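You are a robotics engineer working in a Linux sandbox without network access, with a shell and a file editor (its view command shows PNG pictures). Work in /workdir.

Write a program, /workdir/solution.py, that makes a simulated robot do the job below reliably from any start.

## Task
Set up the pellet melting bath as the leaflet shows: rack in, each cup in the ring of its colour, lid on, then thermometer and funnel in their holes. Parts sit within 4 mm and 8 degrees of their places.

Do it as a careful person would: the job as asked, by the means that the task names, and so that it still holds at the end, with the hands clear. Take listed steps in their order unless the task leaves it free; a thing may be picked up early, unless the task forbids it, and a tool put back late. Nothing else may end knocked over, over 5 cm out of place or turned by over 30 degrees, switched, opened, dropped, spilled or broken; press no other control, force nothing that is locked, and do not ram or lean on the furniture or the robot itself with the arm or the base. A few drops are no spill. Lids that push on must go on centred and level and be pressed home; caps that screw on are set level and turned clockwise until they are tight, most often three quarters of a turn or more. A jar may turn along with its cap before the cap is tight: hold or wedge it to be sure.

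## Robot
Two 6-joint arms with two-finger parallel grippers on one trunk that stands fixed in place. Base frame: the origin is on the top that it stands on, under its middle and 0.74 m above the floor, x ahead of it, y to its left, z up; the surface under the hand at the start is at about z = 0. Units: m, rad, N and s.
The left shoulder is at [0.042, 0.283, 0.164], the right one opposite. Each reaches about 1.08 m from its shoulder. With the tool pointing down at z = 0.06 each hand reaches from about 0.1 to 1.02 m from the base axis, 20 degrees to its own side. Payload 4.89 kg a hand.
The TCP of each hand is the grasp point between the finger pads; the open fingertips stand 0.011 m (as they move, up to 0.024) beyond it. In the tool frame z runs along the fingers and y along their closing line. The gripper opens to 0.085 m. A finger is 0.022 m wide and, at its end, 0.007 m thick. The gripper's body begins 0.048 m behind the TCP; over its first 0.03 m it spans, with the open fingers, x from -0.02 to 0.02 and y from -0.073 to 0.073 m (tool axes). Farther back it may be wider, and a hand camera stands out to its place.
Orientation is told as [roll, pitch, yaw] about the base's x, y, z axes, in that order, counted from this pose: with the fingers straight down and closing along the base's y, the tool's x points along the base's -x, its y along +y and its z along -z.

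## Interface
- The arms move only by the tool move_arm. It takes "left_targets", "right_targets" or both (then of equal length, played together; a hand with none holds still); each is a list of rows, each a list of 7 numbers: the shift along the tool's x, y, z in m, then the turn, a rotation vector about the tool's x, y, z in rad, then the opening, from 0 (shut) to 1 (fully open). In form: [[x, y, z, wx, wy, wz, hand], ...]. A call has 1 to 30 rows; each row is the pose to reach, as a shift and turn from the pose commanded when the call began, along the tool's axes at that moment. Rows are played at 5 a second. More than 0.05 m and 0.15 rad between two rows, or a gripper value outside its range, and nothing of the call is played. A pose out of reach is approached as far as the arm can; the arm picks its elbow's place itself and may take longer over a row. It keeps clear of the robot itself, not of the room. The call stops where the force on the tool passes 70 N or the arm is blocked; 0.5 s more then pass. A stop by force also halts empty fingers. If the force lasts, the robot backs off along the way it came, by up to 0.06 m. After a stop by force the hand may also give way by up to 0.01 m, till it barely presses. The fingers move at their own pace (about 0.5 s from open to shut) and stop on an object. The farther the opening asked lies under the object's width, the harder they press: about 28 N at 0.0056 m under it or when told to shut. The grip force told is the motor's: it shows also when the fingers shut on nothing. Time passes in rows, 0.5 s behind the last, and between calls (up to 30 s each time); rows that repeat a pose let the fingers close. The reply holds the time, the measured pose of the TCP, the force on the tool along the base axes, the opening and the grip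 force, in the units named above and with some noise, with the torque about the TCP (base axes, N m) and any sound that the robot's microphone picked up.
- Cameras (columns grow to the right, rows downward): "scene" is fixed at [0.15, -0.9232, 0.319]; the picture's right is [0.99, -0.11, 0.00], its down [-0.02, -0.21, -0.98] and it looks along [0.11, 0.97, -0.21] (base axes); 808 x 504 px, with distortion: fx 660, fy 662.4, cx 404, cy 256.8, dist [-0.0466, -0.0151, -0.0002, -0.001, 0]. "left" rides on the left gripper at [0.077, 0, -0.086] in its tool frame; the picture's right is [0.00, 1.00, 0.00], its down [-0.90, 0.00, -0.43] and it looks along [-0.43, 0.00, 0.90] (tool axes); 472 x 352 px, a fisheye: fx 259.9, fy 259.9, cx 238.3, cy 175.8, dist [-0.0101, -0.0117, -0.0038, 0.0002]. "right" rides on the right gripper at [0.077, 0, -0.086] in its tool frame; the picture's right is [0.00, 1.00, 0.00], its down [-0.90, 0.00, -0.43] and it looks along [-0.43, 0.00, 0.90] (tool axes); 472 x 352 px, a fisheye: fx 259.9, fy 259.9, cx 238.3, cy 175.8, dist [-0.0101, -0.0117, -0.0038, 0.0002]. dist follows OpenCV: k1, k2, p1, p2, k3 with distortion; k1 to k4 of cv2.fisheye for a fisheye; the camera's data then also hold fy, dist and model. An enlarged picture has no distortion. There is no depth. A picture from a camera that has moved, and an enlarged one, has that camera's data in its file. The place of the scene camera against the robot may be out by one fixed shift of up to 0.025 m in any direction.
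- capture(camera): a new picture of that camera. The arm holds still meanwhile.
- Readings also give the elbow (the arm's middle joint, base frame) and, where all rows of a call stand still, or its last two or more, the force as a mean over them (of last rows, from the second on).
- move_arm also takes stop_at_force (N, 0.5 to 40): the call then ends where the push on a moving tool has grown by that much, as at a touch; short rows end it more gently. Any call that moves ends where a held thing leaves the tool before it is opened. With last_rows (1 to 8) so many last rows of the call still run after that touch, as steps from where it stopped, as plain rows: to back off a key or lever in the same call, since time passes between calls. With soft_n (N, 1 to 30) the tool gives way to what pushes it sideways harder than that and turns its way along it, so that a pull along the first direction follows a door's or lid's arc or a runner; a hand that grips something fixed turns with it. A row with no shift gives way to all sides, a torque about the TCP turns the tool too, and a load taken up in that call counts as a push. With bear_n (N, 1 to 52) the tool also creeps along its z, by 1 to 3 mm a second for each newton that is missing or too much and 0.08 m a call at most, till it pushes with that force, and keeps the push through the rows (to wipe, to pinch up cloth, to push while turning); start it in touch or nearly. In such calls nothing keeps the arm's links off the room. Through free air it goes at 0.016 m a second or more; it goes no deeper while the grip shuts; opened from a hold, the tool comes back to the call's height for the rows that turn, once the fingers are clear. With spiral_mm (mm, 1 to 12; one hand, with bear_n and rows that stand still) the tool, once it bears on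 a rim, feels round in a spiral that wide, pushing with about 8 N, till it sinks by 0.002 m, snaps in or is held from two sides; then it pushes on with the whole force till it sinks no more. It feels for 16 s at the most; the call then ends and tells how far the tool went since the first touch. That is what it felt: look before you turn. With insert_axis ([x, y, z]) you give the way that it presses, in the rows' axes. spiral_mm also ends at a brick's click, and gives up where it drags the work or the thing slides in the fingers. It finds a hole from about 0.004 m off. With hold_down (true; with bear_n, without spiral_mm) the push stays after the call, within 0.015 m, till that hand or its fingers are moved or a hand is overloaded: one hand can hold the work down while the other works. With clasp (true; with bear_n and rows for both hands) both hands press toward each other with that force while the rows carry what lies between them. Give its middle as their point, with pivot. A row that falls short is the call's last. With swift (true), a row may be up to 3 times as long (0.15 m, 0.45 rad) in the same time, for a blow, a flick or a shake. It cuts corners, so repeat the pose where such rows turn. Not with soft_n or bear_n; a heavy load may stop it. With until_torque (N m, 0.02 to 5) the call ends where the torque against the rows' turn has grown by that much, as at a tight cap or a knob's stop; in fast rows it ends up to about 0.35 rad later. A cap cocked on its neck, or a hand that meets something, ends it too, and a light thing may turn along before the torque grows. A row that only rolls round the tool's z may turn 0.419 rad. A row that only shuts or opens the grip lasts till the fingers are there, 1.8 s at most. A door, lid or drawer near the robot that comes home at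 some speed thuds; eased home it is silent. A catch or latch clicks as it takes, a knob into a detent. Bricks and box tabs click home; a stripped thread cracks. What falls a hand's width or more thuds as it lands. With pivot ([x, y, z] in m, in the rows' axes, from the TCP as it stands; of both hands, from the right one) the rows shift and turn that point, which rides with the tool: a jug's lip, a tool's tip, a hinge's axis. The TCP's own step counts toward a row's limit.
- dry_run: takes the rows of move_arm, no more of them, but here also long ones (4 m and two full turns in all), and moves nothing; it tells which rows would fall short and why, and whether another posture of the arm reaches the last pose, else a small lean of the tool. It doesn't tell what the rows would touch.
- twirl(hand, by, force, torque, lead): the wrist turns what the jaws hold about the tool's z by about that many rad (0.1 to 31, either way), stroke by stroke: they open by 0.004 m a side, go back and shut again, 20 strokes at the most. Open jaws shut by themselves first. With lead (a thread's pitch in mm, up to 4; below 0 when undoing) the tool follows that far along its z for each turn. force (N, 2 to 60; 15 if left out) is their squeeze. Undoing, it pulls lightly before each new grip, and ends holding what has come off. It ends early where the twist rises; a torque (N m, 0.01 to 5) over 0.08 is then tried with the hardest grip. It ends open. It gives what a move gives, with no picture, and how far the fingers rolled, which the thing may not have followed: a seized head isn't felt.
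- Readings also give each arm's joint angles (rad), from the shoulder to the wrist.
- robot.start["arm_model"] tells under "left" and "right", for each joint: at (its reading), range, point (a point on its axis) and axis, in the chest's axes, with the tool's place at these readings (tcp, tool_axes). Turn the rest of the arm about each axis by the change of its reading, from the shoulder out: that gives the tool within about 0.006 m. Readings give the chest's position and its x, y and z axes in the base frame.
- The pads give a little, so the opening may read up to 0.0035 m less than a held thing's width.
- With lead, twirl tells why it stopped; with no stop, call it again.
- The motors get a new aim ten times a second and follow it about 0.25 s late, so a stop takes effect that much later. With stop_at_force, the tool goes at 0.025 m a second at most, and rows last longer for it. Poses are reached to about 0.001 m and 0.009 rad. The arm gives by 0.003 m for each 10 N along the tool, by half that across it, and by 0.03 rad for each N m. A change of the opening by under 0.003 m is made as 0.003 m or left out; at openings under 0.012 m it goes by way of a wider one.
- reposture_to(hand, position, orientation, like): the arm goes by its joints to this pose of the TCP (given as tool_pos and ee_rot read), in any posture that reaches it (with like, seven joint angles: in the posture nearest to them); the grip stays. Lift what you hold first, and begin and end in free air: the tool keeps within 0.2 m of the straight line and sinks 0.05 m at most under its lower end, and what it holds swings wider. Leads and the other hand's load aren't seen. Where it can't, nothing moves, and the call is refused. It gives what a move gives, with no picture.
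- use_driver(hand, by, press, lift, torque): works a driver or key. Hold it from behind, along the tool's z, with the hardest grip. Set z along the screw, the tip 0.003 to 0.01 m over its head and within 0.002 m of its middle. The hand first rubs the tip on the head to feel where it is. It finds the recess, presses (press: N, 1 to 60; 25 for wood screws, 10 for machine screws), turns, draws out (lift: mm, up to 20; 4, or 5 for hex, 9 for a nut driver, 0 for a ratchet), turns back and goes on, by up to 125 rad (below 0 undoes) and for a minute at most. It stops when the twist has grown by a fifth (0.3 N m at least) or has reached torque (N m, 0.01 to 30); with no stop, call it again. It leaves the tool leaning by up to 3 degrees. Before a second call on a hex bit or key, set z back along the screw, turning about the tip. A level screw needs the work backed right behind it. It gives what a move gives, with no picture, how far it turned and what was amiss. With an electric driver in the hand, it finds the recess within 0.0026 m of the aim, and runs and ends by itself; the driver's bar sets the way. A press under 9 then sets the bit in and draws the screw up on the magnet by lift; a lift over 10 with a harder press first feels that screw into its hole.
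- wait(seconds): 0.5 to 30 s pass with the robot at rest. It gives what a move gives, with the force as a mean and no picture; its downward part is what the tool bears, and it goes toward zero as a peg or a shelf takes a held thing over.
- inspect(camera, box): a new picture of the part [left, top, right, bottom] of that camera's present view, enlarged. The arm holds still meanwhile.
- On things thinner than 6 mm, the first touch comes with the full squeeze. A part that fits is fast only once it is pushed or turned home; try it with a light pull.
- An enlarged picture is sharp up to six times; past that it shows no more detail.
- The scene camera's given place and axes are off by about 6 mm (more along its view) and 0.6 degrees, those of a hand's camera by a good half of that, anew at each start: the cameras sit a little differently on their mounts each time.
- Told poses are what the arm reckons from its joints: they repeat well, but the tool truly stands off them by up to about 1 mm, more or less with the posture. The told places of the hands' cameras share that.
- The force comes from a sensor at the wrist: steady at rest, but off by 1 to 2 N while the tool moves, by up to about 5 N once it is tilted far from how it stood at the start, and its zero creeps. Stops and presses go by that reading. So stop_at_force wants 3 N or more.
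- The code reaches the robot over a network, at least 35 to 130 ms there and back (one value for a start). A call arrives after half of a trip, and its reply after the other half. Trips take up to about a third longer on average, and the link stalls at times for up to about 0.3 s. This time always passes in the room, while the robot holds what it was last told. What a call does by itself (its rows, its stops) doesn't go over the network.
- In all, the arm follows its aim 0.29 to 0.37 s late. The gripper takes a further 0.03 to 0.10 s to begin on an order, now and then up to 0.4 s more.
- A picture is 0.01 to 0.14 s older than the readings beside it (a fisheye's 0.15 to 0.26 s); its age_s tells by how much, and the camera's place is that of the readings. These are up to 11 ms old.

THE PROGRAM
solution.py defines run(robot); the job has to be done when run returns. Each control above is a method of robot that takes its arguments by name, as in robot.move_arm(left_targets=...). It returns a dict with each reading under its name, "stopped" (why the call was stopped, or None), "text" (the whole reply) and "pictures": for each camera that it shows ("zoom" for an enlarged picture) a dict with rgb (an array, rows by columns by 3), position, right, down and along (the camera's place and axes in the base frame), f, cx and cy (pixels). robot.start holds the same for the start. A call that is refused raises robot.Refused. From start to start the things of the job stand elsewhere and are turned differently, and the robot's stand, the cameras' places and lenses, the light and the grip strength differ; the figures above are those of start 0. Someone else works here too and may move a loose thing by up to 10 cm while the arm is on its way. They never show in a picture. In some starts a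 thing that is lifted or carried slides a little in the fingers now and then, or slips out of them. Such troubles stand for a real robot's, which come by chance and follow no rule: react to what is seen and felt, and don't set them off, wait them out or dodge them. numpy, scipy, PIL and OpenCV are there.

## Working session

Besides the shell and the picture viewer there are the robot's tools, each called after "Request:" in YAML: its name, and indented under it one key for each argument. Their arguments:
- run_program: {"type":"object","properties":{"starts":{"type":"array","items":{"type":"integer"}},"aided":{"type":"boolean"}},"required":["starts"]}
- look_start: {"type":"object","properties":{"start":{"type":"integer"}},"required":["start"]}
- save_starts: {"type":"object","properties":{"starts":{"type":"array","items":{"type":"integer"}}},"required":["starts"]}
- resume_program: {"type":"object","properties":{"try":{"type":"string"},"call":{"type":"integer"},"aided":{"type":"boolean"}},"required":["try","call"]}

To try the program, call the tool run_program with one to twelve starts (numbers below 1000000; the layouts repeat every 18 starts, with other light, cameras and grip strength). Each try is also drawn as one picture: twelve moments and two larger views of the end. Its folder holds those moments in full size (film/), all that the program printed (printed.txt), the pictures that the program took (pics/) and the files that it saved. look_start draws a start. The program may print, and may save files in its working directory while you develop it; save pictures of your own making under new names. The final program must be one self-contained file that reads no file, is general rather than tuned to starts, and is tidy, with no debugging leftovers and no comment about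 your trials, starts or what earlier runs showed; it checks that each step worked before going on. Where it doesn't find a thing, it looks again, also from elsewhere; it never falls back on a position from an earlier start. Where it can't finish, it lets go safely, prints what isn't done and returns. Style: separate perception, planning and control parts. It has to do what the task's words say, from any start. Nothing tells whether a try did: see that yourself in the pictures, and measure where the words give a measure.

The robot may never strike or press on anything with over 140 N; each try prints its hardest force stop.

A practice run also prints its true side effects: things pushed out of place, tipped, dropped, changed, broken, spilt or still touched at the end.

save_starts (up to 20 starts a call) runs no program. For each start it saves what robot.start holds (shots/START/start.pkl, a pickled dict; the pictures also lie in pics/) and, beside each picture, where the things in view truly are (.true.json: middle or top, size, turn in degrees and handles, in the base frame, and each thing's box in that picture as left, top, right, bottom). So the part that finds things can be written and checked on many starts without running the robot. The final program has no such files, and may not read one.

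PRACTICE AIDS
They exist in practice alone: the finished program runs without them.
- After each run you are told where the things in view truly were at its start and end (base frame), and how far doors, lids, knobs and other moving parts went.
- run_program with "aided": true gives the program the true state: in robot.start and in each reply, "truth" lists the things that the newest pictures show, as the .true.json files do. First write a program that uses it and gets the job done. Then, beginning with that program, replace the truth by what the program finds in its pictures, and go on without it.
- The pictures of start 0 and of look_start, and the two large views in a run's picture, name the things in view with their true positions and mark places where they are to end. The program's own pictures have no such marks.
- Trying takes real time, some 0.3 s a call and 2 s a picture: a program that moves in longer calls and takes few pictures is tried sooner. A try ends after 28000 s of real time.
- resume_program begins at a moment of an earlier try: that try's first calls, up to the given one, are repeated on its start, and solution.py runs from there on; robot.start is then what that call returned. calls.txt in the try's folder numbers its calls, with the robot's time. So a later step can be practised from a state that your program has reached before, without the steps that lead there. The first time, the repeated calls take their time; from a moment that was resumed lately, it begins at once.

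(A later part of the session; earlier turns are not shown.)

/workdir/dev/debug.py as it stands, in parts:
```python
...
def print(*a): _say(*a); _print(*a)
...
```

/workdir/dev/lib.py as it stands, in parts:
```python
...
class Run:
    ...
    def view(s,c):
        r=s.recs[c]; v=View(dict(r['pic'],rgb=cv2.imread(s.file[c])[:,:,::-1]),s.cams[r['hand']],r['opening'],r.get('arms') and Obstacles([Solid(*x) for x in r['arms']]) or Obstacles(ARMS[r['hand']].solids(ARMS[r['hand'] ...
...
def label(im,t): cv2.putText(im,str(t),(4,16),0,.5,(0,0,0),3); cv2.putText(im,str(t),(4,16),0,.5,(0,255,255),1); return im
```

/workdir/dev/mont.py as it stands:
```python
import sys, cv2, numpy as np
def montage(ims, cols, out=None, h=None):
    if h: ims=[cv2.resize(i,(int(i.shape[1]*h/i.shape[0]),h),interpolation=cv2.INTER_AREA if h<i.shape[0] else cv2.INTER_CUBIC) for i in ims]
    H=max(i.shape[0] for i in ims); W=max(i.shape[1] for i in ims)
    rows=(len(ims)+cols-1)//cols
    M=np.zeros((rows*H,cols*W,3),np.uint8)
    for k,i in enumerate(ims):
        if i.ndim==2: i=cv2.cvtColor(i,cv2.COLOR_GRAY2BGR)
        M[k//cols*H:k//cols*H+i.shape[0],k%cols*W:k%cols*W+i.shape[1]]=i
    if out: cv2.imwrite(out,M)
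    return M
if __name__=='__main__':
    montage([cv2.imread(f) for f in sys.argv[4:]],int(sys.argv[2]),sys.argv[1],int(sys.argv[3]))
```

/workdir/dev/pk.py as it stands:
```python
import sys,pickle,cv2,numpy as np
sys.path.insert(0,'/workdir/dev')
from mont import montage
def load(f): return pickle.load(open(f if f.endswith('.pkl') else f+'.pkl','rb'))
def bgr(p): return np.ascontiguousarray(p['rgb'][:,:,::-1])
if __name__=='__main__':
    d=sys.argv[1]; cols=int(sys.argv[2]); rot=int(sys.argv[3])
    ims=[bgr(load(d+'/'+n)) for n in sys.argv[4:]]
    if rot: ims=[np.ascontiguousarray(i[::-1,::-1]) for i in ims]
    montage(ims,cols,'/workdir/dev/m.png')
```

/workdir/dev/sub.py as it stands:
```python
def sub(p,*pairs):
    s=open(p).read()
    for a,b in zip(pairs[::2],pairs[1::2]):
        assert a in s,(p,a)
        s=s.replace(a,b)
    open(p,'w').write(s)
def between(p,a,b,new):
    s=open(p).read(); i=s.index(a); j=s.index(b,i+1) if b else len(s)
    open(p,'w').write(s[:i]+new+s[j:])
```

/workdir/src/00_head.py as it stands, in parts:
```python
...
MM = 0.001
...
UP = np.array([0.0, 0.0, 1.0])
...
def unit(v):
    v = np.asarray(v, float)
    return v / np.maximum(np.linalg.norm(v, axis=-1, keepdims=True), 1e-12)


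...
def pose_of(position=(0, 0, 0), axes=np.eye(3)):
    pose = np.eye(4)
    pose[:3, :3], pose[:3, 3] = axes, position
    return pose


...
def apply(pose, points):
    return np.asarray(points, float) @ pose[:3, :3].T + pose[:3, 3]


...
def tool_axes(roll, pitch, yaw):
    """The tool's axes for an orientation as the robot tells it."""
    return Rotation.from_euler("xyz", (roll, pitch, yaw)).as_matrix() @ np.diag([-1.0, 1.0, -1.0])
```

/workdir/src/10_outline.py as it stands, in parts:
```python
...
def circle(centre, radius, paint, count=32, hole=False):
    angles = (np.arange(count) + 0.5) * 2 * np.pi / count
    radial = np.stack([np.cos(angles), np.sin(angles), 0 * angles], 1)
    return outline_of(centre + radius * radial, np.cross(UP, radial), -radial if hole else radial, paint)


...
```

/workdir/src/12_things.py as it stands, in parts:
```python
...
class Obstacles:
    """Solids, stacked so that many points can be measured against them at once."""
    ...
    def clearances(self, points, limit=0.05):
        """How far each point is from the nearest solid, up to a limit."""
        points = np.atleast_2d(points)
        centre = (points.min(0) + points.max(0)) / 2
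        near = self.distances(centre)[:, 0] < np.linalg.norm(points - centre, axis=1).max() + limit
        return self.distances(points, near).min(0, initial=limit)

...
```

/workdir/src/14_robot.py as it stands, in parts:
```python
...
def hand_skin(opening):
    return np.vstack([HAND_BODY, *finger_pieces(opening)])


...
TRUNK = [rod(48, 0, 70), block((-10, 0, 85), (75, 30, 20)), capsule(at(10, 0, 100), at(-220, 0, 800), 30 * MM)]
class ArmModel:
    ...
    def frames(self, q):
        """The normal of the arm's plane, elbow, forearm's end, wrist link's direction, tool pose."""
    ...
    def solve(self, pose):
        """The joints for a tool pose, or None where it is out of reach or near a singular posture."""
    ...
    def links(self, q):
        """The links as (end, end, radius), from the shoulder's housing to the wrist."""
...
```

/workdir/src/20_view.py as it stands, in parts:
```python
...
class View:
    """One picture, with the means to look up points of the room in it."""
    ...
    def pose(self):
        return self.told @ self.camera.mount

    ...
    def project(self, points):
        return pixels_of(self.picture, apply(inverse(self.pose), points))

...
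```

View /workdir/runs/012_start8/film.png

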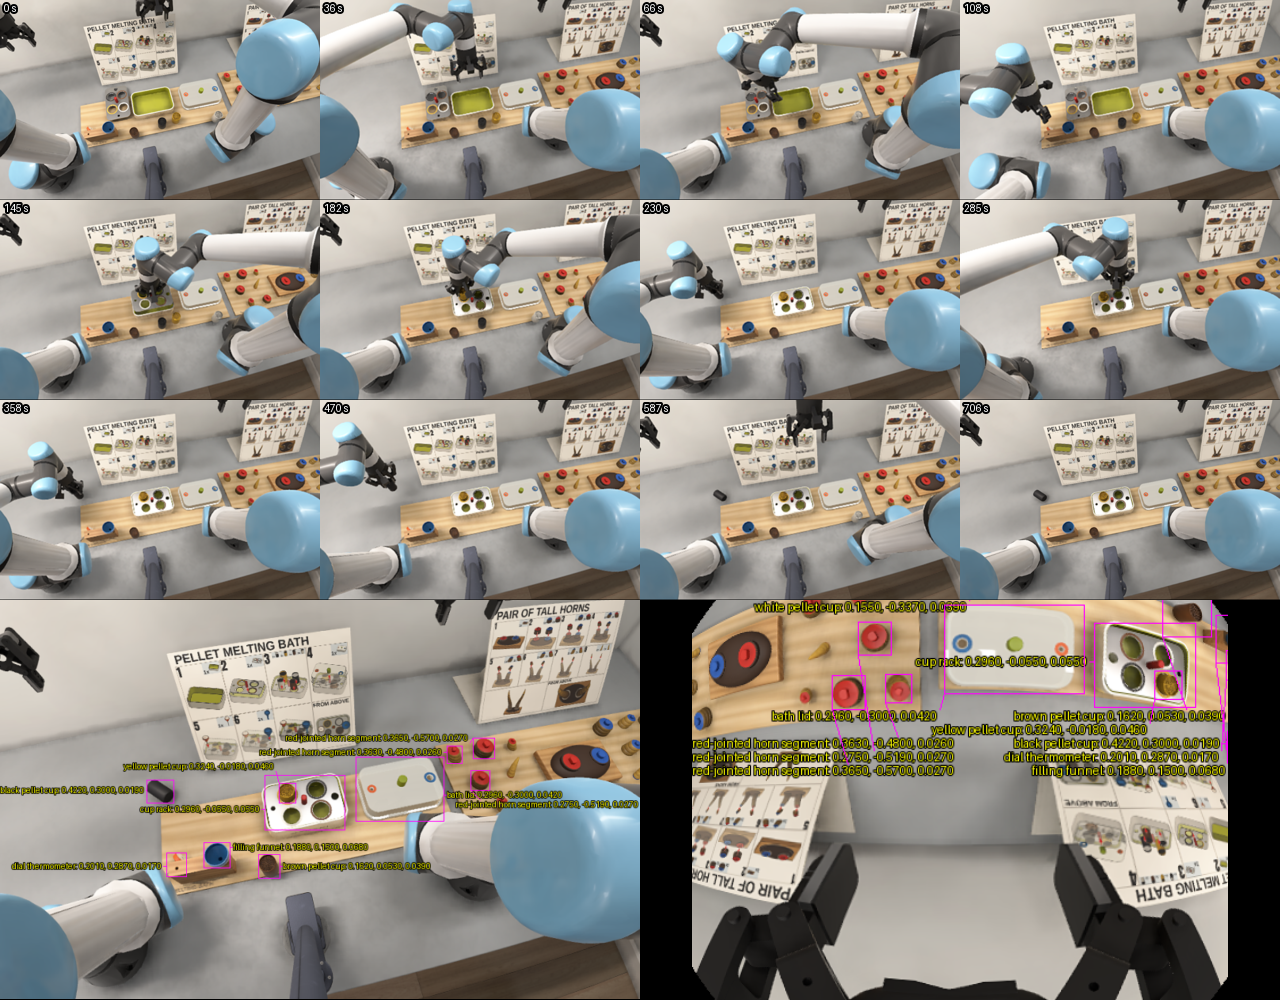

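```bash
cd /workdir; export OMP_NUM_THREADS=1 OPENBLAS_NUM_THREADS=1; cat > dev/t3.py <<'E'
exec(open('/workdir/dev/lib.py').read())
import re
for l in open('runs/012_start8/moves.txt'):
    if 'blocked' in l:
        p,r=[eval(x) for x in re.findall(r'-> (\[.*?\]) (\[.*?\])',l)[0]]
        t=pose_of(p,tool_axes(*r)); q=ARMS['left'].solve(t)
        print(p,[round(max(a[0],b[0])+r_,3) for a,b,r_ in ARMS['left'].links(q)[3:]],apply(t,hand_skin(.06))[:,0].max().round(3))
ims=[]
for s in (8,12,1,14):
    R=Run(f'012_start{s}')
    for c in sorted(R.recs)[:40]:
        v=R.view(c)
        if v.fisheye and R.recs[c]['why'][0] in('survey','wide_views') and R.recs[c]['hand']=='left' and R.recs[c]['tool'][1,3]>.3:
            pass
    st=pickle.load(open(f'shots/{s}/start.pkl','rb')); pic=st['pictures']['left']
    v=View(pic,R.cams['left'],.085,None); im=cv2.resize(bgr(pic),None,fx=1.5,fy=1.5,interpolation=cv2.INTER_CUBIC)
    for x,col in ((.65,(0,255,0)),(.70,(0,0,255)),(.75,(255,0,255)),(.8,(255,0,0))):
        for u,w in v.project(np.array([(x,y,0) for y in np.arange(0,.7,.02)])): cv2.circle(im,(int(u*1.5),int(w*1.5)),1,col,-1)
    ims.append(label(im,f"{s} bath x {R.recs[max(R.recs)]['poses']['bath'][0,3]:.3f}"))
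montage(ims,2,'/workdir/dev/m.png')
E
python dev/t3.py
```

```text
[0.5042, 0.3784, 0.0966] [np.float64(0.574), np.float64(0.622), np.float64(0.685), np.float64(0.696)] 0.625
[0.4901, 0.3773, 0.0989] [np.float64(0.562), np.float64(0.611), np.float64(0.672), np.float64(0.684)] 0.611
[0.4847, 0.3816, 0.1794] [np.float64(0.562), np.float64(0.609), np.float64(0.672), np.float64(0.684)] 0.603
[0.4847, 0.3801, 0.1789] [np.float64(0.563), np.float64(0.61), np.float64(0.673), np.float64(0.685)] 0.603
[0.4842, 0.3813, 0.1791] [np.float64(0.562), np.float64(0.609), np.float64(0.672), np.float64(0.684)] 0.603
[0.4854, 0.3828, 0.1755] [np.float64(0.562), np.float64(0.609), np.float64(0.672), np.float64(0.684)] 0.603
[0.485, 0.38, 0.1765] [np.float64(0.562), np.float64(0.609), np.float64(0.672), np.float64(0.684)] 0.603
```

View /workdir/dev/m.png

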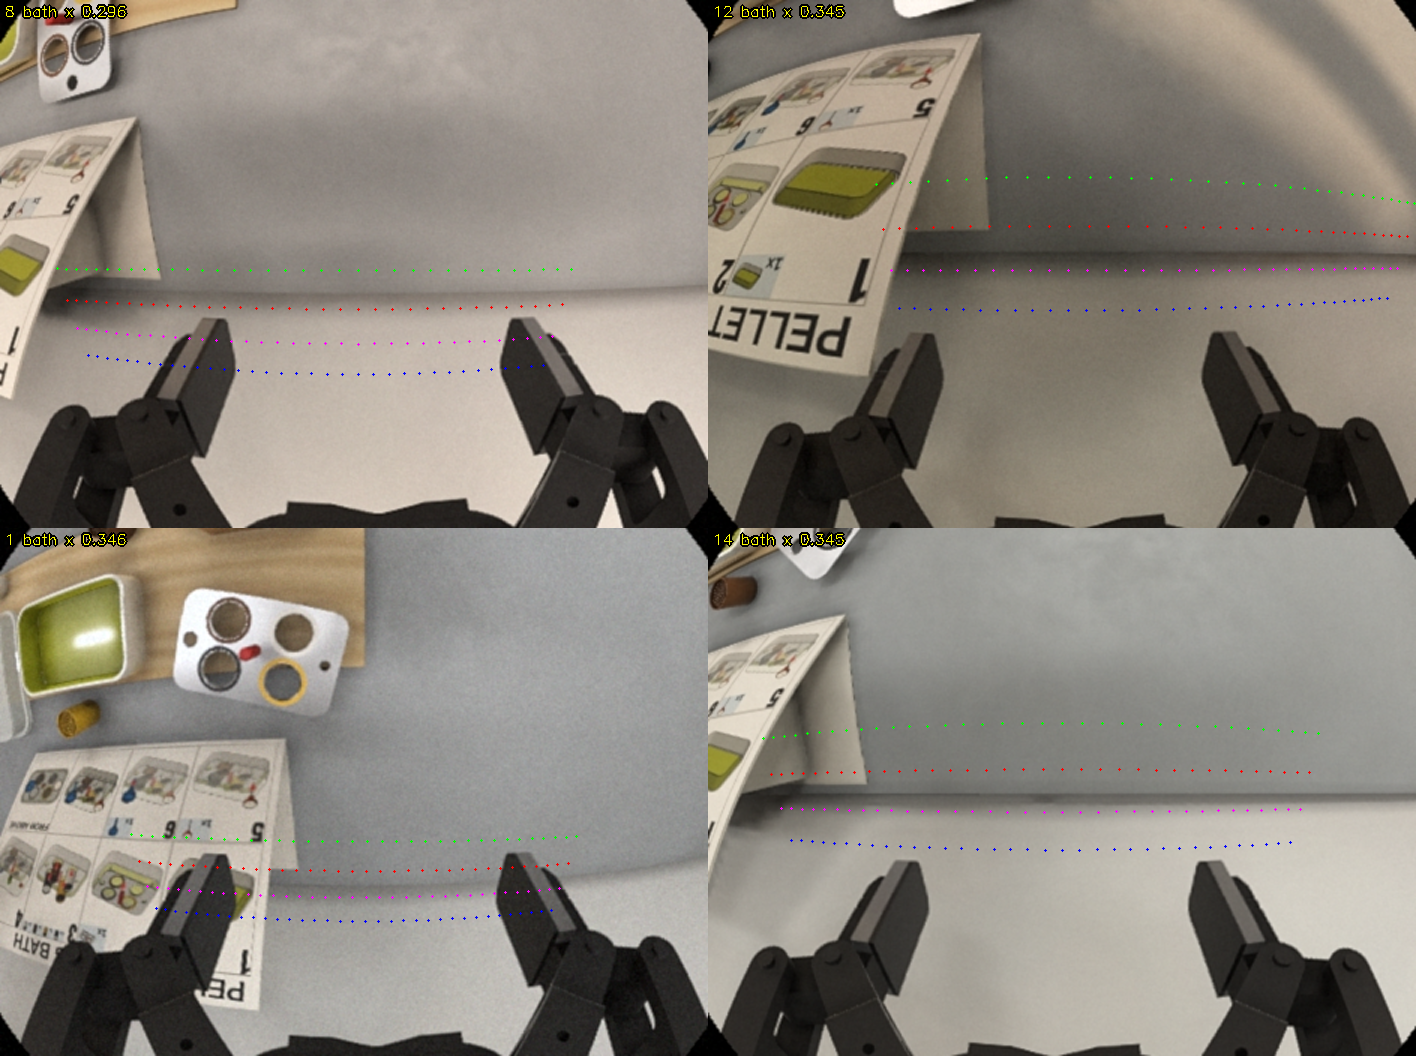

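```bash
cd /workdir; export OMP_NUM_THREADS=1 OPENBLAS_NUM_THREADS=1; cat > dev/dry4.py <<'E'
exec(open('/workdir/dev/lib.py').read())
import matplotlib; matplotlib.use('Agg'); import matplotlib.pyplot as plt
E
python -c "import matplotlib; print(matplotlib.__version__)"; cat > dev/dry4.py <<'E'
exec(open('/workdir/dev/lib.py').read())
B=pickle.load(open('/workdir/dev/bound.p','rb'))
def solve(arm,pose):
    x, z = pose[:3, 0], pose[:3, 2]
    lim=arm.limits; arm.limits=lim+(-.2,.2); q=arm.solve(pose); arm.limits=lim; return q
def segd(P,a,b):
    t=np.clip((P-a)@(b-a)/((b-a)@(b-a)),0,1); return np.linalg.norm(P-a-t[:,None]*(b-a),axis=1)
out=[]
for s,hand,tool,op,kind,J in B:
    arm=ARMS[hand]; q=solve(arm,tool)
    if q is None or kind=='other': continue
    side,elbow,end,link,_=arm.frames(q); b=arm.base; sk=hand_skin(round(op*.085,3)); P=apply(tool,sk); z=tool[:3,2]
    up=unit(elbow-b); fo=unit(end-elbow); wrist=end+.134*side+.1*link
    body={'sh':(b-.1*UP,b+.02*UP,.06),'hous':(b+.038*side,b+.158*side,.06),'upper':(b+.138*side,b+.138*side+.4*up,.05),'fore':(elbow+.007*side+.01*fo,elbow+.007*side+.39*fo,.038)}
    mov={'w1':(end-.013*side,end+.127*side,.04),'w2':(end+.134*side-.01*link,wrist+.01*link,.04),'w3':(wrist-.02*z,wrist+.06*z,.04),'fore':body['fore']}
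    d={}
    for k,(a,c,r) in body.items():
        D=segd(P,a,c)-r; d['hand-'+k]=D.min(); 
        if k=='hous': pt=sk[D.argmin()]
        if k=='upper': pu=sk[D.argmin()]
        for m,(a2,c2,r2) in mov.items():
            if k!='fore' and not(m=='fore' and k=='upper'): d[m+'-'+k]=segd(np.linspace(a2,c2,20),a,c).min()-r-r2
    d['trunk']=min(Obstacles(TRUNK).clearances(P,1).min(),Obstacles(TRUNK).clearances(np.vstack([np.linspace(a,c,9) for a,c,r in mov.values()]),1).min()-.04)
    out.append((kind,d,pt,pu,op,q,tool,hand))
pickle.dump(out,open('/workdir/dev/b2.p','wb'))
keys=list(out[0][1])
for k in keys:
    v=[o[1][k] for o in out if o[0]=='body' and min(o[1],key=o[1].get)==k]; w=[o[1][k] for o in out if o[0]=='ok']
    print(f'{k:12s} n={len(v):4d}',np.percentile(v,[0,10,25,50,75,90,100])/MM if v else '','  ok min',np.sort(w)[:4]/MM,' body min',np.sort([o[1][k] for o in out if o[0]=='body'])[:3]/MM)
for k,i in (('hand-hous',2),('hand-upper',3)):
    S=[o for o in out if o[0]=='body' and min(o[1],key=o[1].get)==k]
    for nm,f in (('tip',lambda p:p[2]>-.02),('links',lambda p:-.09<p[2]<=-.02 and abs(p[0])<.032),('cam',lambda p:p[0]>.045),('back',lambda p:p[0]<-.032 and p[2]<-.07 and abs(p[1])<.018),('body',lambda p:p[2]<=-.09 and -.033<p[0]<.045)):
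        v=[o[1][k] for o in S if f(o[i])]
        if v: print(k,nm,len(v),np.percentile(v,[0,10,25,50,75,90,100])/MM)
E
python dev/dry4.py
```

```text
hand-sh      n=  28 [ 6.62 15.71 19.81 30.03 41.82 50.24 71.7 ]   ok min [15.61 17.45 19.21 20.41]  body min [ 6.62 12.88 14.91]
w1-sh        n= 165 [36.5  37.41 37.79 38.47 39.4  40.11 49.79]   ok min [37.19 37.29 39.31 39.93]  body min [36.5  36.51 36.55]
w2-sh        n=   0    ok min [87.26 87.29 89.25 89.51]  body min [84.7  84.83 85.08]
w3-sh        n=   0    ok min [111.08 111.84 112.41 118.43]  body min [94.48 98.02 98.67]
fore-sh      n=   0    ok min [39.26 39.34 41.34 42.  ]  body min [38.58 38.59 38.65]
hand-hous    n= 609 [ -0.17  11.64  17.4   23.93  32.67  45.52 133.31]   ok min [ 1.8   6.95 10.54 12.04]  body min [-0.17  0.41  0.71]
w1-hous      n=   0    ok min [51.37 51.87 52.58 54.48]  body min [45.91 46.12 48.45]
w2-hous      n=   6 [38.67 40.66 42.76 43.23 43.48 43.62 43.73]   ok min [45.67 46.65 46.96 47.12]  body min [38.67 38.75 39.42]
w3-hous      n=   0    ok min [83.61 84.79 84.99 86.54]  body min [37.66 45.73 56.13]
fore-hous    n=   0    ok min [56.59 57.08 57.77 59.63]  body min [51.28 51.48 53.74]
hand-upper   n=   4 [11.45 13.25 15.95 22.92 29.77 32.23 33.88]   ok min [21.98 29.6  30.45 31.63]  body min [11.45 17.45 18.32]
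w1-upper     n=   0    ok min [49.97 50.44 51.1  52.87]  body min [44.87 45.06 47.24]
w2-upper     n=  25 [37.13 37.9  38.64 39.84 41.8  42.27 42.77]   ok min [41.01 42.09 42.19 42.82]  body min [36.99 37.13 37.43]
w3-upper     n=   1 [31.94 31.94 31.94 31.94 31.94 31.94 31.94]   ok min [93.64 95.08 96.11 97.14]  body min [31.94 52.03 59.62]
hand-fore    n=  36 [ -2.82  14.91  21.14  34.63  49.67  80.26 113.29]   ok min [-1.49  0.35  5.22  6.14]  body min [-2.82  7.33  7.94]
trunk        n=  44 [-22.32 -16.15 -10.69  -5.27   2.76  36.4  145.08]   ok min [-19.79 -16.71 -16.03 -14.64]  body min [-22.32 -20.17 -19.21]
hand-hous tip 201 [  3.33  10.07  16.21  23.35  32.89  46.46 115.7 ]
hand-hous links 258 [ -0.17  12.41  19.71  27.38  35.78  46.08 133.31]
hand-hous cam 123 [  2.52  11.22  16.68  20.23  26.18  35.76 125.52]
hand-hous back 26 [12.94 15.23 19.52 21.6  25.13 30.14 40.2 ]
hand-hous body 1 [6.3 6.3 6.3 6.3 6.3 6.3 6.3]
hand-upper tip 4 [11.45 13.25 15.95 22.92 29.77 32.23 33.88]Traceback (most recent call last):
  File "<string>", line 1, in <module>
    import matplotlib; print(matplotlib.__version__)
    ^^^^^^^^^^^^^^^^^
ModuleNotFoundError: No module named 'matplotlib'
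```

```bash
cd /workdir; export OMP_NUM_THREADS=1 OPENBLAS_NUM_THREADS=1; cat > dev/dry5.py <<'E'
exec(open('/workdir/dev/lib.py').read())
from scipy.optimize import least_squares
out=pickle.load(open('/workdir/dev/b2.p','rb'))
S=[o for o in out if min(o[1],key=o[1].get).startswith('hand') and o[1]['trunk']>.02 and (o[0]=='ok' and min(o[1].values())<.07 or o[0]=='body' and min(v for k,v in o[1].items() if k[0]=='w')>.046)]
isb=np.array([o[0]=='body' for o in S]); print(len(S),isb.sum())
T=np.array([o[6] for o in S]); OP=np.array([o[4] for o in S]); F=[ARMS[o[7]].frames(o[5]) for o in S]; Bs=np.array([ARMS[o[7]].base for o in S]); side=np.array([f[0] for f in F]); el=np.array([f[1] for f in F]); en=np.array([f[2] for f in F]); up=unit(el-Bs); fo=unit(en-el)
def segd(P,a,b):
    a=a[:,None]; b=b[:,None]; t=np.clip(((P-a)*(b-a)).sum(-1)/((b-a)**2).sum(-1),0,1); return np.linalg.norm(P-a-t[...,None]*(b-a),axis=-1)
def dist(p):
    h=p[:8]; C=p[8:].reshape(-1,4); C=np.vstack([C,C*(1,-1,1,1)])
    P=np.einsum('nij,kj->nki',T[:,:3,:3],C[:,:3])+T[:,None,:3,3]
    D=np.stack([segd(P,Bs+h[0]*side,Bs+h[1]*side)-.06,segd(P,Bs+.138*side,Bs+.138*side+.4*up)-h[2],segd(P,Bs-.15*UP,Bs+h[3]*UP)-h[4],segd(P,el+.007*side,el+.007*side+h[6]*fo)-h[5]],-1)-C[None,:,3,None]
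    return D
def res(p):
    d=dist(p).min((1,2)); return np.where(isb,d,np.minimum(d,0))/MM
rng=np.random.default_rng(0)
for K in (2,3,4,5,6):
    best=None
    for t in range(8):
        C=np.c_[rng.uniform(-.02,.06,K),rng.uniform(0,.04,K),np.sort(rng.uniform(-.15,.0,K)),rng.uniform(.04,.07,K)]
        r=least_squares(res,np.r_[.038,.158,.05,.02,.06,.038,.39,0,C.ravel()],loss='cauchy',f_scale=2,x_scale=.01,max_nfev=60)
        if best is None or r.cost<best.cost: best=r
    e=res(best.x); print(K,best.cost,best.x[:8]/MM,np.percentile(e[isb],[0,2,10,25,50,75,90,98]),np.sort(e[~isb])[:5]); print(best.x[8:].reshape(-1,4)/MM)
    for op in (.2,.6,1): print('   ',op,np.percentile(e[isb&(OP==op)],[10,50,90]))
E
python dev/dry5.py
```

```text
899 603
2 1.6754511995400095e-22 [ 38.54 132.53  53.74  12.47 -51.13  26.02 392.     0.  ] [-0. -0. -0. -0.  0.  0.  0.  0.] [-0. -0. -0. -0. -0.]
[[  -0.      0.   -242.    135.62]
 [   3.39   12.77  -85.35   66.38]]
    0.2 [-0. -0.  0.]
    0.6 [-0.  0.  0.]
    1 [-0. -0.  0.]
3 4.320631237238325e-24 [ 34.21 134.07  37.43 -21.66  56.6   51.78 392.     0.  ] [-0. -0. -0. -0.  0.  0.  0.  0.] [-0. -0. -0. -0. -0.]
[[  -0.      0.   -242.    109.86]
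 [   1.93   11.47  -89.8    67.78]
 [  -0.46  -30.6   -29.05   38.03]]
    0.2 [-0.  0.  0.]
    0.6 [-0.  0.  0.]
    1 [-0.  0.  0.]
4 6.132160942928959e-24 [ 28.87 138.52  59.55  10.47  54.28  33.36 392.     0.  ] [-0. -0. -0. -0.  0.  0.  0.  0.] [-0. -0. -0. -0. -0.]
[[   0.      0.   -242.    128.29]
 [  -8.56    0.07  -90.6    57.36]
 [  -1.43   -4.19 -137.55   71.95]
 [  -1.66  -37.03  -31.35   27.9 ]]
    0.2 [-0.  0.  0.]
    0.6 [-0.  0.  0.]
    1 [-0.  0.  0.]
5 1.811529705690634e-24 [ 50.12 133.57  47.37  30.39  50.4   32.2  392.    -0.22] [-0. -0. -0. -0.  0.  0.  0.  0.] [-0. -0. -0. -0. -0.]
[[  59.74    4.9   -99.71   38.6 ]
 [   0.     -0.   -242.    129.45]
 [   5.7    48.66  -50.24   28.89]
 [  11.42    3.83  -73.47   51.53]
 [  -0.67   34.89  -16.07   29.95]]
    0.2 [-0.  0.  0.]
    0.6 [-0.  0.  0.]
    1 [-0.  0.  0.]
6 4.493194560255421e-24 [ 55.81 155.85  39.72  21.47  49.49  24.04 392.    -0.15] [-0. -0. -0. -0.  0.  0.  0.  0.] [-0. -0. -0. -0. -0.]
[[   1.7    29.55 -146.28   54.52]
 [  -0.     -0.   -242.    137.6 ]
 [   6.84   40.85  -61.51   34.3 ]
 [  58.59  -22.58 -110.85   18.93]
 [  -5.89   -6.78  -62.14    7.93]
 [   1.05   49.56   -8.28   16.36]]
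    0.2 [-0. -0.  0.]
    0.6 [-0.  0.  0.]
    1 [-0.  0.  0.]
```

```bash
cd /workdir; export OMP_NUM_THREADS=1 OPENBLAS_NUM_THREADS=1; python - <<'E'
exec(open('/workdir/dev/sub.py').read())
sub('dev/dry5.py',"np.minimum(d,0))/MM","np.minimum(d-.002,0))/MM","x_scale=.01,max_nfev=60","x_scale=.01,max_nfev=80,bounds=(np.r_[[-.1]*8,np.tile([-.1,-.1,-.17,0],K)],np.r_[[.5]*8,np.tile([.12,.1,.05,.15],K)])","range(8)","range(12)")
E
python dev/dry5.py
```

```text
899 603
2 2561.27628148969 [111.47 121.01  82.33  19.48  82.75 137.03 317.88 173.83] [-24.35  -9.13  -4.64  -1.53   0.85   7.77  40.64  83.04] [-11.11  -9.51  -9.49  -9.16  -7.36]
[[  0.73  52.81 -50.26  31.01]
 [  0.22  43.36  -9.02  23.06]]
    0.2 [-4.13  1.12 44.61]
    0.6 [-4.55  0.85 32.43]
    1 [-5.25  0.55 41.32]
3 1891.1059165915945 [144.   130.49  64.85  18.01  64.28  83.71 309.38  -0.  ] [-24.36  -8.65  -4.42  -1.5    0.36   2.59  17.75  70.48] [-10.46  -8.67  -7.88  -7.39  -6.65]
[[  73.84    3.09 -105.2    45.88]
 [  -0.07   56.46  -49.64   45.46]
 [   0.18   43.8    -7.77   39.63]]
    0.2 [-4.42  0.65 13.7 ]
    0.6 [-4.12  0.4  18.93]
    1 [-5.2   0.32 19.03]
4 1751.7277985181959 [-63.73 -26.18  75.23  18.49  74.49  95.34 312.77 106.06] [-24.22  -8.46  -4.48  -1.51   0.42   2.45  15.06  45.  ] [-10.8   -8.48  -8.16  -6.56  -6.19]
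[[  -0.15   16.92 -170.     84.47]
 [  79.7    -5.5  -101.33   28.79]
 [  -0.12   58.64  -48.6    33.05]
 [  -0.04   43.4    -8.78   30.04]]
    0.2 [-4.25  0.43  7.1 ]
    0.6 [-4.07  0.49 15.63]
    1 [-4.81  0.33 15.9 ]
5 1700.2300176447548 [ 11.79 121.09  82.24  18.19  81.41 102.26 316.21   0.  ] [-24.44  -7.78  -4.42  -1.57   0.35   2.48  15.05  45.04] [-10.48  -9.11  -8.37  -7.44  -6.74]
[[   2.31   -8.82 -169.96   78.16]
 [   2.93    1.99 -111.34   65.06]
 [   0.01   60.08  -48.66   24.88]
 [  79.07    5.45 -101.75   22.44]
 [   0.35   43.96   -7.6    22.05]]
    0.2 [-4.47  0.35  7.57]
    0.6 [-4.1   0.52 15.68]
    1 [-4.91  0.24 15.88]
6 1737.5899497841174 [ 22.75 113.09  74.9   26.45  69.79 100.29 305.31  -0.  ] [-24.48  -8.36  -4.46  -1.7    0.36   2.49  15.33  51.88] [-10.44  -8.93  -7.75  -6.86  -6.79]
[[  74.04    3.33 -104.21   35.03]
 [  -2.93   40.99 -169.32   63.34]
 [ -29.17    0.   -112.75   48.52]
 [  -0.24   59.54  -49.03   32.65]
 [   0.48   44.21   -7.49   29.22]
 [  -9.36   31.    -20.05   24.26]]
    0.2 [-4.79  0.12  9.34]
    0.6 [-3.6   0.65 14.75]
    1 [-5.09  0.29 16.59]/workdir/dev/dry5.py:8: RuntimeWarning: invalid value encountered in divide
  a=a[:,None]; b=b[:,None]; t=np.clip(((P-a)*(b-a)).sum(-1)/((b-a)**2).sum(-1),0,1); return np.linalg.norm(P-a-t[...,None]*(b-a),axis=-1)
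```

```bash
cd /workdir; export OMP_NUM_THREADS=1 OPENBLAS_NUM_THREADS=1; sed -i 's/hand_skin(round(op\*.085,3))/hand_skin(.085)/g' dev/dry4.py dev/dry3.py; python dev/dry4.py; python dev/dry3.py | sed -n '/^other/,$p'; cat > dev/t3.py <<'E'
exec(open('/workdir/dev/lib.py').read())
out=pickle.load(open('/workdir/dev/b2.p','rb'))
for o in out:
    k=min(o[1],key=o[1].get)
    if o[0]=='body' and o[1][k]>(.035 if k[0]=='h' else .046): print(o[7],k,round(o[1][k]*1000),o[5],o[6][:3,3])
E
python dev/t3.py | head -40
```

```text
hand-sh      n=  35 [ 6.62 15.05 19.52 24.33 34.31 43.12 71.7 ]   ok min [17.45 19.21 20.41 20.52]  body min [ 6.62  8.82 12.88]
w1-sh        n= 164 [36.5  37.4  37.78 38.46 39.36 40.07 49.79]   ok min [37.19 37.29 39.31 39.93]  body min [36.5  36.51 36.55]
w2-sh        n=   0    ok min [87.26 87.29 89.25 89.51]  body min [84.7  84.83 85.08]
w3-sh        n=   0    ok min [111.08 111.84 112.41 118.43]  body min [94.48 98.02 98.67]
fore-sh      n=   0    ok min [39.26 39.34 41.34 42.  ]  body min [38.58 38.59 38.65]
hand-hous    n= 602 [ -0.17   9.98  15.29  21.43  25.81  32.83 125.9 ]   ok min [1.8  4.1  6.95 9.43]  body min [-0.17  0.36  0.41]
w1-hous      n=   0    ok min [51.37 51.87 52.58 54.48]  body min [45.91 46.12 48.45]
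w2-hous      n=   6 [38.67 40.66 42.76 43.23 43.48 43.62 43.73]   ok min [45.67 46.65 46.96 47.12]  body min [38.67 38.75 39.42]
w3-hous      n=   0    ok min [83.61 84.79 84.99 86.54]  body min [37.66 45.73 56.13]
fore-hous    n=   0    ok min [56.59 57.08 57.77 59.63]  body min [51.28 51.48 53.74]
hand-upper   n=   9 [ 8.6  16.18 24.87 28.26 29.21 29.73 31.46]   ok min [29.87 30.31 31.04 31.06]  body min [ 8.6  18.07 23.64]
w1-upper     n=   0    ok min [49.97 50.44 51.1  52.87]  body min [44.87 45.06 47.24]
w2-upper     n=  25 [37.13 37.9  38.64 39.84 41.8  42.27 42.77]   ok min [41.01 42.09 42.19 42.82]  body min [36.99 37.13 37.43]
w3-upper     n=   1 [31.94 31.94 31.94 31.94 31.94 31.94 31.94]   ok min [93.64 95.08 96.11 97.14]  body min [31.94 52.03 59.62]
hand-fore    n=  32 [ -2.82  14.69  19.56  33.97  42.45  74.68 113.29]   ok min [-1.49  0.35  5.22  6.14]  body min [-2.82  7.33  7.94]
trunk        n=  44 [-22.32 -17.75 -13.66  -5.27   4.36  36.4  145.08]   ok min [-19.79 -19.28 -16.5  -16.03]  body min [-22.32 -21.06 -20.17]
hand-hous tip 223 [  3.83  11.43  15.48  22.17  25.77  33.24 118.17]
hand-hous links 238 [ -0.17   7.61  14.08  21.82  25.98  30.28 125.9 ]
hand-hous cam 115 [  2.52  10.76  16.49  20.22  25.16  33.45 125.52]
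hand-hous back 25 [12.94 15.18 19.47 21.11 24.38 25.64 36.29]
hand-hous body 1 [6.3 6.3 6.3 6.3 6.3 6.3 6.3]
hand-upper tip 9 [ 8.6  16.18 24.87 28.26 29.21 29.73 31.46]
other 247 unsolved 13
  hand [-21.62 -11.29  -6.67  -2.06   7.92  29.25  61.43  92.89 102.49]  wrist [-30.66 -27.31 -14.03  -4.54  17.48  61.71  86.58 119.1  146.19]
  both [-30.66 -27.31 -14.03  -7.82  -1.79   5.8   15.62  25.09  28.34]
     hand-solid 5 3 [-8.92 -8.48 -6.71 11.12 15.58]
     hand-solid 10 2 [ 1.14  3.86 14.74 25.62 28.34]
     hand-solid 11 106 [-13.1   -8.14  -0.91  11.11  25.67]
     wrist-solid 11 15 [-15.64 -14.52  -4.21  10.29  17.75]
     hand-solid 12 18 [-8.74 -5.37  1.18 20.03 22.84]
     wrist-solid 12 12 [-1.4  -1.2   4.59 12.01 19.45]
     wrist-solid 13 9 [10.69 14.43 19.32 26.05 26.69]
     wrist-solid 15 4 [-14.23 -14.22 -12.78  -9.97  -9.38]
     wrist-solid 18 11 [-30.66 -28.91 -25.5   -0.33  17.4 ]
     hand-solid 19 2 [-21.62 -20.09 -13.96  -7.84  -6.31]
     wrist-solid 19 52 [-29.03 -23.98  -7.23   2.56  24.79]
ok 1066 unsolved 41
  hand [-19.88  -4.6   16.31  33.58  56.74  78.71  97.66 130.5  168.43]  wrist [-29.72   6.26  36.44  70.07 115.2  161.15 195.24 227.34 261.79]
  both [-29.72  -7.88  12.15  29.33  52.46  76.87  95.38 128.6  168.43]
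right hand-hous 44 [-0.69 -0.93  2.56  1.69  1.16  1.61] [ 0.33 -0.35  0.18]
right hand-hous 53 [-0.67 -1.09  2.58  1.61  0.74 -0.69] [ 0.36 -0.26  0.24]
left hand-hous 37 [-0.21 -0.54  2.77  2.16  1.6  -0.7 ] [0.26 0.33 0.04]
right hand-hous 36 [-0.29 -0.82  2.77  2.02  1.29  1.93] [ 0.28 -0.28  0.09]
left hand-fore 85 [ 1.24  1.03  0.28  1.19  1.7  -0.46] [ 0.22 -0.38  0.23]
right hand-sh 72 [-0.76 -0.9   2.37  1.36  2.05 -2.9 ] [ 0.17 -0.49  0.24]
left hand-hous 46 [-0.67 -1.02  2.63  1.86  1.65 -1.55] [0.28 0.45 0.17]
left hand-fore 39 [-0.01 -0.18  2.77  2.31  2.51 -1.76] [0.24 0.48 0.08]
right hand-hous 43 [-0.73 -0.91  2.34  1.3   1.49 -2.71] [ 0.25 -0.39  0.23]
left trunk 145 [-0.72 -0.91  2.17  1.4   1.06  1.92] [0.35 0.34 0.35]
right hand-fore 68 [1.24 1.03 0.35 0.71 2.04 2.59] [0.26 0.25 0.22]
left hand-hous 37 [-0.05 -0.85  2.76  2.18  2.5   0.53] [0.24 0.49 0.2 ]
left hand-hous 59 [-0.67 -1.01  2.41  1.51  1.55  0.71] [0.27 0.4  0.23]
left hand-sh 41 [-0.41 -0.26  2.77  2.19  2.27 -2.1 ] [0.19 0.5  0.05]
right hand-hous 57 [-0.73 -0.9   2.58  1.74  1.26 -1.03] [ 0.33 -0.38  0.16]
right hand-fore 37 [ 0.34 -0.41  2.77  2.53  2.25 -0.24] [ 0.29 -0.36  0.1 ]
left hand-hous 36 [-0.68 -0.95  2.66  1.93  1.59  0.48] [0.29 0.44 0.14]
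left hand-hous 43 [-0.67 -1.01  2.71  1.81  0.95  0.46] [0.35 0.3  0.15]
right hand-hous 38 [-0.92 -0.93  2.74  1.98  1.37 -2.1 ] [ 0.31 -0.45  0.11]
left hand-hous 74 [-0.78 -0.9   2.48  1.71  1.6  -0.02] [0.28 0.46 0.2 ]
left hand-sh 35 [-0.71 -0.05  2.58  1.59  1.58 -2.85] [0.2  0.36 0.04]
left hand-hous 43 [-0.67 -0.96  2.68  1.89  1.25  1.92] [0.33 0.36 0.14]
left hand-hous 85 [-0.78 -0.9   2.31  1.49  1.69  1.96] [0.26 0.47 0.26]
right hand-hous 39 [-0.72 -0.91  2.67  1.71  0.89  1.23] [ 0.35 -0.3   0.16]
right hand-hous 84 [-0.69 -0.97  2.27  1.38  1.46 -2.46] [ 0.28 -0.39  0.28]
right hand-hous 43 [-0.67 -1.05  2.54  1.49  0.91  0.45] [ 0.33 -0.27  0.22]
right trunk 98 [-0.88 -0.92  2.28  1.13  0.86 -1.02] [ 0.35 -0.31  0.3 ]
right hand-fore 37 [ 0.94 -0.37  2.78  2.78  2.47  1.92] [ 0.26 -0.25  0.16]
left hand-fore 41 [ 0.51  0.15  2.77  3.51  2.07 -0.69] [0.36 0.23 0.08]
right hand-fore 36 [ 1.07  0.52  2.78  3.62  2.53 -2.17] [ 0.25 -0.2   0.05]
right hand-hous 65 [-0.66 -1.03  2.46  1.53  1.24 -0.9 ] [ 0.3  -0.34  0.22]
left hand-sh 44 [0.06 0.11 2.63 2.02 2.29 2.29] [0.21 0.44 0.02]
left hand-hous 49 [-0.66 -1.03  2.56  1.67  1.39  2.27] [0.3  0.38 0.18]
right hand-hous 89 [-0.75 -0.9   2.39  1.49  1.57  0.07] [ 0.27 -0.43  0.22]
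right hand-hous 113 [-0.67 -1.01  2.28  1.55  1.45  1.06] [ 0.3 -0.4  0.3]
left hand-fore 38 [ 0.29 -0.73  2.76  2.72  2.11 -0.79] [0.32 0.33 0.21]
left hand-hous 94 [-0.7  -0.92  2.6   1.65  0.67  1.58] [0.38 0.27 0.22]
left hand-fore 46 [1.29 0.95 0.3  1.03 2.31 2.04] [ 0.31 -0.32  0.34]
left hand-hous 91 [-0.66 -1.05  2.4   1.53  1.63 -0.14] [0.26 0.42 0.24]
left hand-hous 62 [-0.73 -0.9   2.36  1.47  1.54 -1.28] [0.27 0.42 0.23]
```

```bash
cd /workdir/runs; for d in 012_start* 010_start* 011*; do echo "== $d"; grep -v "head pan" $d/log.txt | grep -A4 "Setback.*held thing\|Setback.*left the hand" | grep "Setback\|found\|study" | cut -c1-170 | head -8; grep "TRUTH MOVED" $d/log.txt | cut -c1-150 | head -5; done 2>/dev/null
```

```text
== 012_start1
== 012_start12
[156|29|415]    TRUTH MOVED bath lid [0.346, -0.35, 0.042] 0 -> [0.267, -0.353, 0.042] 0
== 012_start13
[152|33|408] Setback: the left arm didn't get through: stopped in row 7 (left hand): the held thing left the tool; the commanded pose is now the measured one
[167|35|435]  found brown cup [227.7 137.1   9.3] err=[-0.3 -0.9  0.3] tilt 0.0/0
== 012_start14
[136|28|358] Setback: the left arm didn't get through: stopped in row 8 (left hand): the held thing left the tool; the commanded pose is now the measured one
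[155|32|395]  study thermometer True err=[ 0.7 -0.2  0.3] tilt 79.0/79
[155|32|395]  found thermometer [146.6 283.4   2. ] err=[ 0.7 -0.2  0.3] tilt 79.0/79
[112|26|305]    TRUTH MOVED dial thermometer [0.212, 0.29, 0.016] 73 -> [0.176, 0.321, 0.011] 79
[113|26|310]    TRUTH MOVED dial thermometer [0.176, 0.321, 0.011] 79 -> [0.163, 0.328, 0.011] 79
== 012_start16
[72|21|220] Setback: the right arm didn't get through: stopped in row 9 (right hand): the held thing left the tool; the commanded pose is now the measured one
[86|24|248]  found yellow cup [ 239.7 -150.8    8.8] err=[ 0.7 -0.7 -0.2] tilt 0.0/0
[140|30|371] Setback: the right arm didn't get through: stopped in row 10 (right hand): the held thing left the tool; the commanded pose is now the measured one
[158|33|406]  study white cup False err=[443.8 370.2  -9.6] tilt 90.7/90
[158|33|406]  found white cup False 
[158|33|406] Setback: not in sight: white cup
== 012_start2
[95|25|271] Setback: the right arm didn't get through: stopped in row 11 (right hand): the held thing left the tool; the commanded pose is now the measured one
[114|29|311]  study black cup True err=[-0.3  0.1  0.4] tilt 90.6/90
[114|29|311]  found black cup [ 468.8 -108.6   19.7] err=[-0.3  0.1  0.4] tilt 90.6/90
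[114|31|313] Setback: there is no safe way to move the black cup
== 012_start22
[160|31|428] Setback: the right arm didn't get through: stopped in row 7 (right hand): the held thing left the tool; the commanded pose is now the measured one
[174|34|455]  found lid [ 295.9 -349.1    8.9] err=[-0.1  0.9 -0.6] tilt 0.0/0 dyaw 0.0
== 012_start3
== 012_start5
== 012_start6
[154|29|419]    TRUTH MOVED bath lid [0.346, -0.3, 0.042] 0 -> [0.29, -0.304, 0.042] 0
== 012_start8
[253|39|611] Setback: the left arm didn't get through: stopped in row 7 (left hand): the held thing left the tool; the commanded pose is now the measured one
[271|43|641]  study black cup True err=[-0.  -0.8 -0.1] tilt 90.4/90
[271|43|641]  found black cup [379.8 239.6  28.2] err=[-0.  -0.8 -0.1] tilt 90.4/90
== 012_start9
== 010_start0
== 010_start10
== 010_start11
== 010_start7
== 011_start7
```

```bash
cd /workdir/runs; sed -n 1,200p 012_start14/log.txt | awk -F'[][|]' '$2>=100 && $2<=160' | cut -c1-200; awk '$1>=104 && $1<=116' 012_start14/moves.txt | cut -c1-200
```

```text
[102|24|284]  track black cup True 0.71 err=[-0.6  0.6 -0.8] tilt 0.2/0
[102|24|284]  judge black cup True [0.7 0. ]
[103|26|288] PLAN white cup right final w=38 lean=-15 open=60 cost=0.98 (0.18,0.52)
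[106|26|297]  track white cup True 0.87 err=[-0.3  0.3 -0.3] tilt 0.0/0
[109|26|300]  track white cup True 0.84 err=[-0.3  0.2 -0.5] tilt 0.0/0
[112|26|305]    TRUTH MOVED dial thermometer [0.212, 0.29, 0.016] 73 -> [0.176, 0.321, 0.011] 79
[113|26|310]    TRUTH MOVED dial thermometer [0.176, 0.321, 0.011] 79 -> [0.163, 0.328, 0.011] 79
[114|26|311]  held white cup 0.72 change [0.  0.3 0.1] [-0.2  0.2 -0.1] err=[-0.3  0.7 -0.8] tilt 0.4/0
[116|26|318]  held white cup 0.82 change [-0.1 -0.4  0.2] [ 0.2 -0.1  0. ] err=[-0.2  0.3 -0.9] tilt 0.3/0
[117|26|319]  track rack True 0.72 err=[-0.6  0.2 -0.9] tilt 0.2/0 dyaw 0.2
[119|26|323]  held white cup 0.80 change [ 0.5  0.4 -0.3] [ 0.2 -0.1  0. ] err=[-0.6  0.7 -0.7] tilt 0.0/0
[121|27|333]  lower: 0.4 mm left [1.0, 0.6, 1.1] True
[125|27|338]  track white cup True 0.87 err=[-0.6  0.  -0.6] tilt 0.2/0
[125|27|338]  judge white cup True [0.3 0. ]
[126|27|340] PLAN brown cup left final w=38 lean=0 open=60 cost=0.19 (0.02,0.14)
[129|27|347]  track brown cup True 0.54 err=[-0.4 -0.1 -0.6] tilt 0.0/0
[132|28|351]  track brown cup True 0.52 err=[-0.4 -0.2 -0.8] tilt 0.0/0
[136|28|358]    stopped: stopped in row 8 (left hand): the held thing left the tool; the commanded pose is now the measured one
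[136|28|358] Setback: the left arm didn't get through: stopped in row 8 (left hand): the held thing left the tool; the commanded pose is now the measured one
[151|29|383]  gone thermometer err=[ 48.6 -38.6   4.4] tilt 73.6/79
[151|31|385]  search thermometer [0.58] err=[-1.   0.1 -3.4] tilt 78.7/79
[155|32|395]  study thermometer True err=[ 0.7 -0.2  0.3] tilt 79.0/79
[155|32|395]  found thermometer [146.6 283.4   2. ] err=[ 0.7 -0.2  0.3] tilt 79.0/79
[155|33|396]  search brown cup [0.61] err=[-0.9  0.1 -1.8] tilt 0.2/0
[155|33|396]  found brown cup [455.8   3.2  -0.4] err=[-1.2  0.2 -0.4] tilt 0.0/0
[155|33|397] PLAN brown cup left final w=38 lean=0 open=60 cost=0.19 (0.02,0.14)
[157|34|402]  track brown cup True 0.52 err=[-0.7  0.3 -0.4] tilt 0.0/0
[160|34|405]  track brown cup True 0.52 err=[-0.6  0.2 -0.6] tilt 0.0/0
104 left rows=20 g=85.0 {} -> [0.4101, 0.3801, 0.4186] [-0.005, 0.0, 0.004] w=0.0849 gf=0.1 F=[0.9, -0.3, 0.1] None 
105 right rows=14 g=60.0 {} -> [0.2248, -0.2836, 0.1375] [0.005, 0.258, 0.26] w=0.06 gf=0.1 F=[0.9, 0.4, 0.6] None 
108 right rows=7 g=60.0 {} -> [0.2162, -0.2867, 0.1031] [-0.004, 0.269, 0.266] w=0.06 gf=0.1 F=[0.4, 0.3, 0.3] None 
110 right rows=6 g=60.0 {} -> [0.2157, -0.2867, 0.098] [0.002, 0.26, 0.26] w=0.06 gf=0.1 F=[0.9, 0.3, 0.5] None 
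111 right rows=7 g=60.0 {'stop_at_force': 6} -> [0.2084, -0.2889, 0.0692] [0.004, 0.26, 0.26] w=0.06 gf=0.1 F=[0.5, 0.3, 0.8] None 
112 right rows=2 g=30.0 {} -> [0.2084, -0.2889, 0.0693] [0.002, 0.26, 0.26] w=0.038 gf=22.8 F=[0.5, 0.2, 0.6] None 
113 right rows=13 g=30.0 {} -> [0.2075, -0.2887, 0.155] [0.002, 0.26, 0.26] w=0.038 gf=22.9 F=[0.2, 0.5, -1.0] None 
115 right rows=18 g=30.0 {} -> [0.3225, -0.0205, 0.1552] [-0.005, 0.257, -0.26] w=0.038 gf=22.8 F=[1.1, -0.2, -0.5] None 
```

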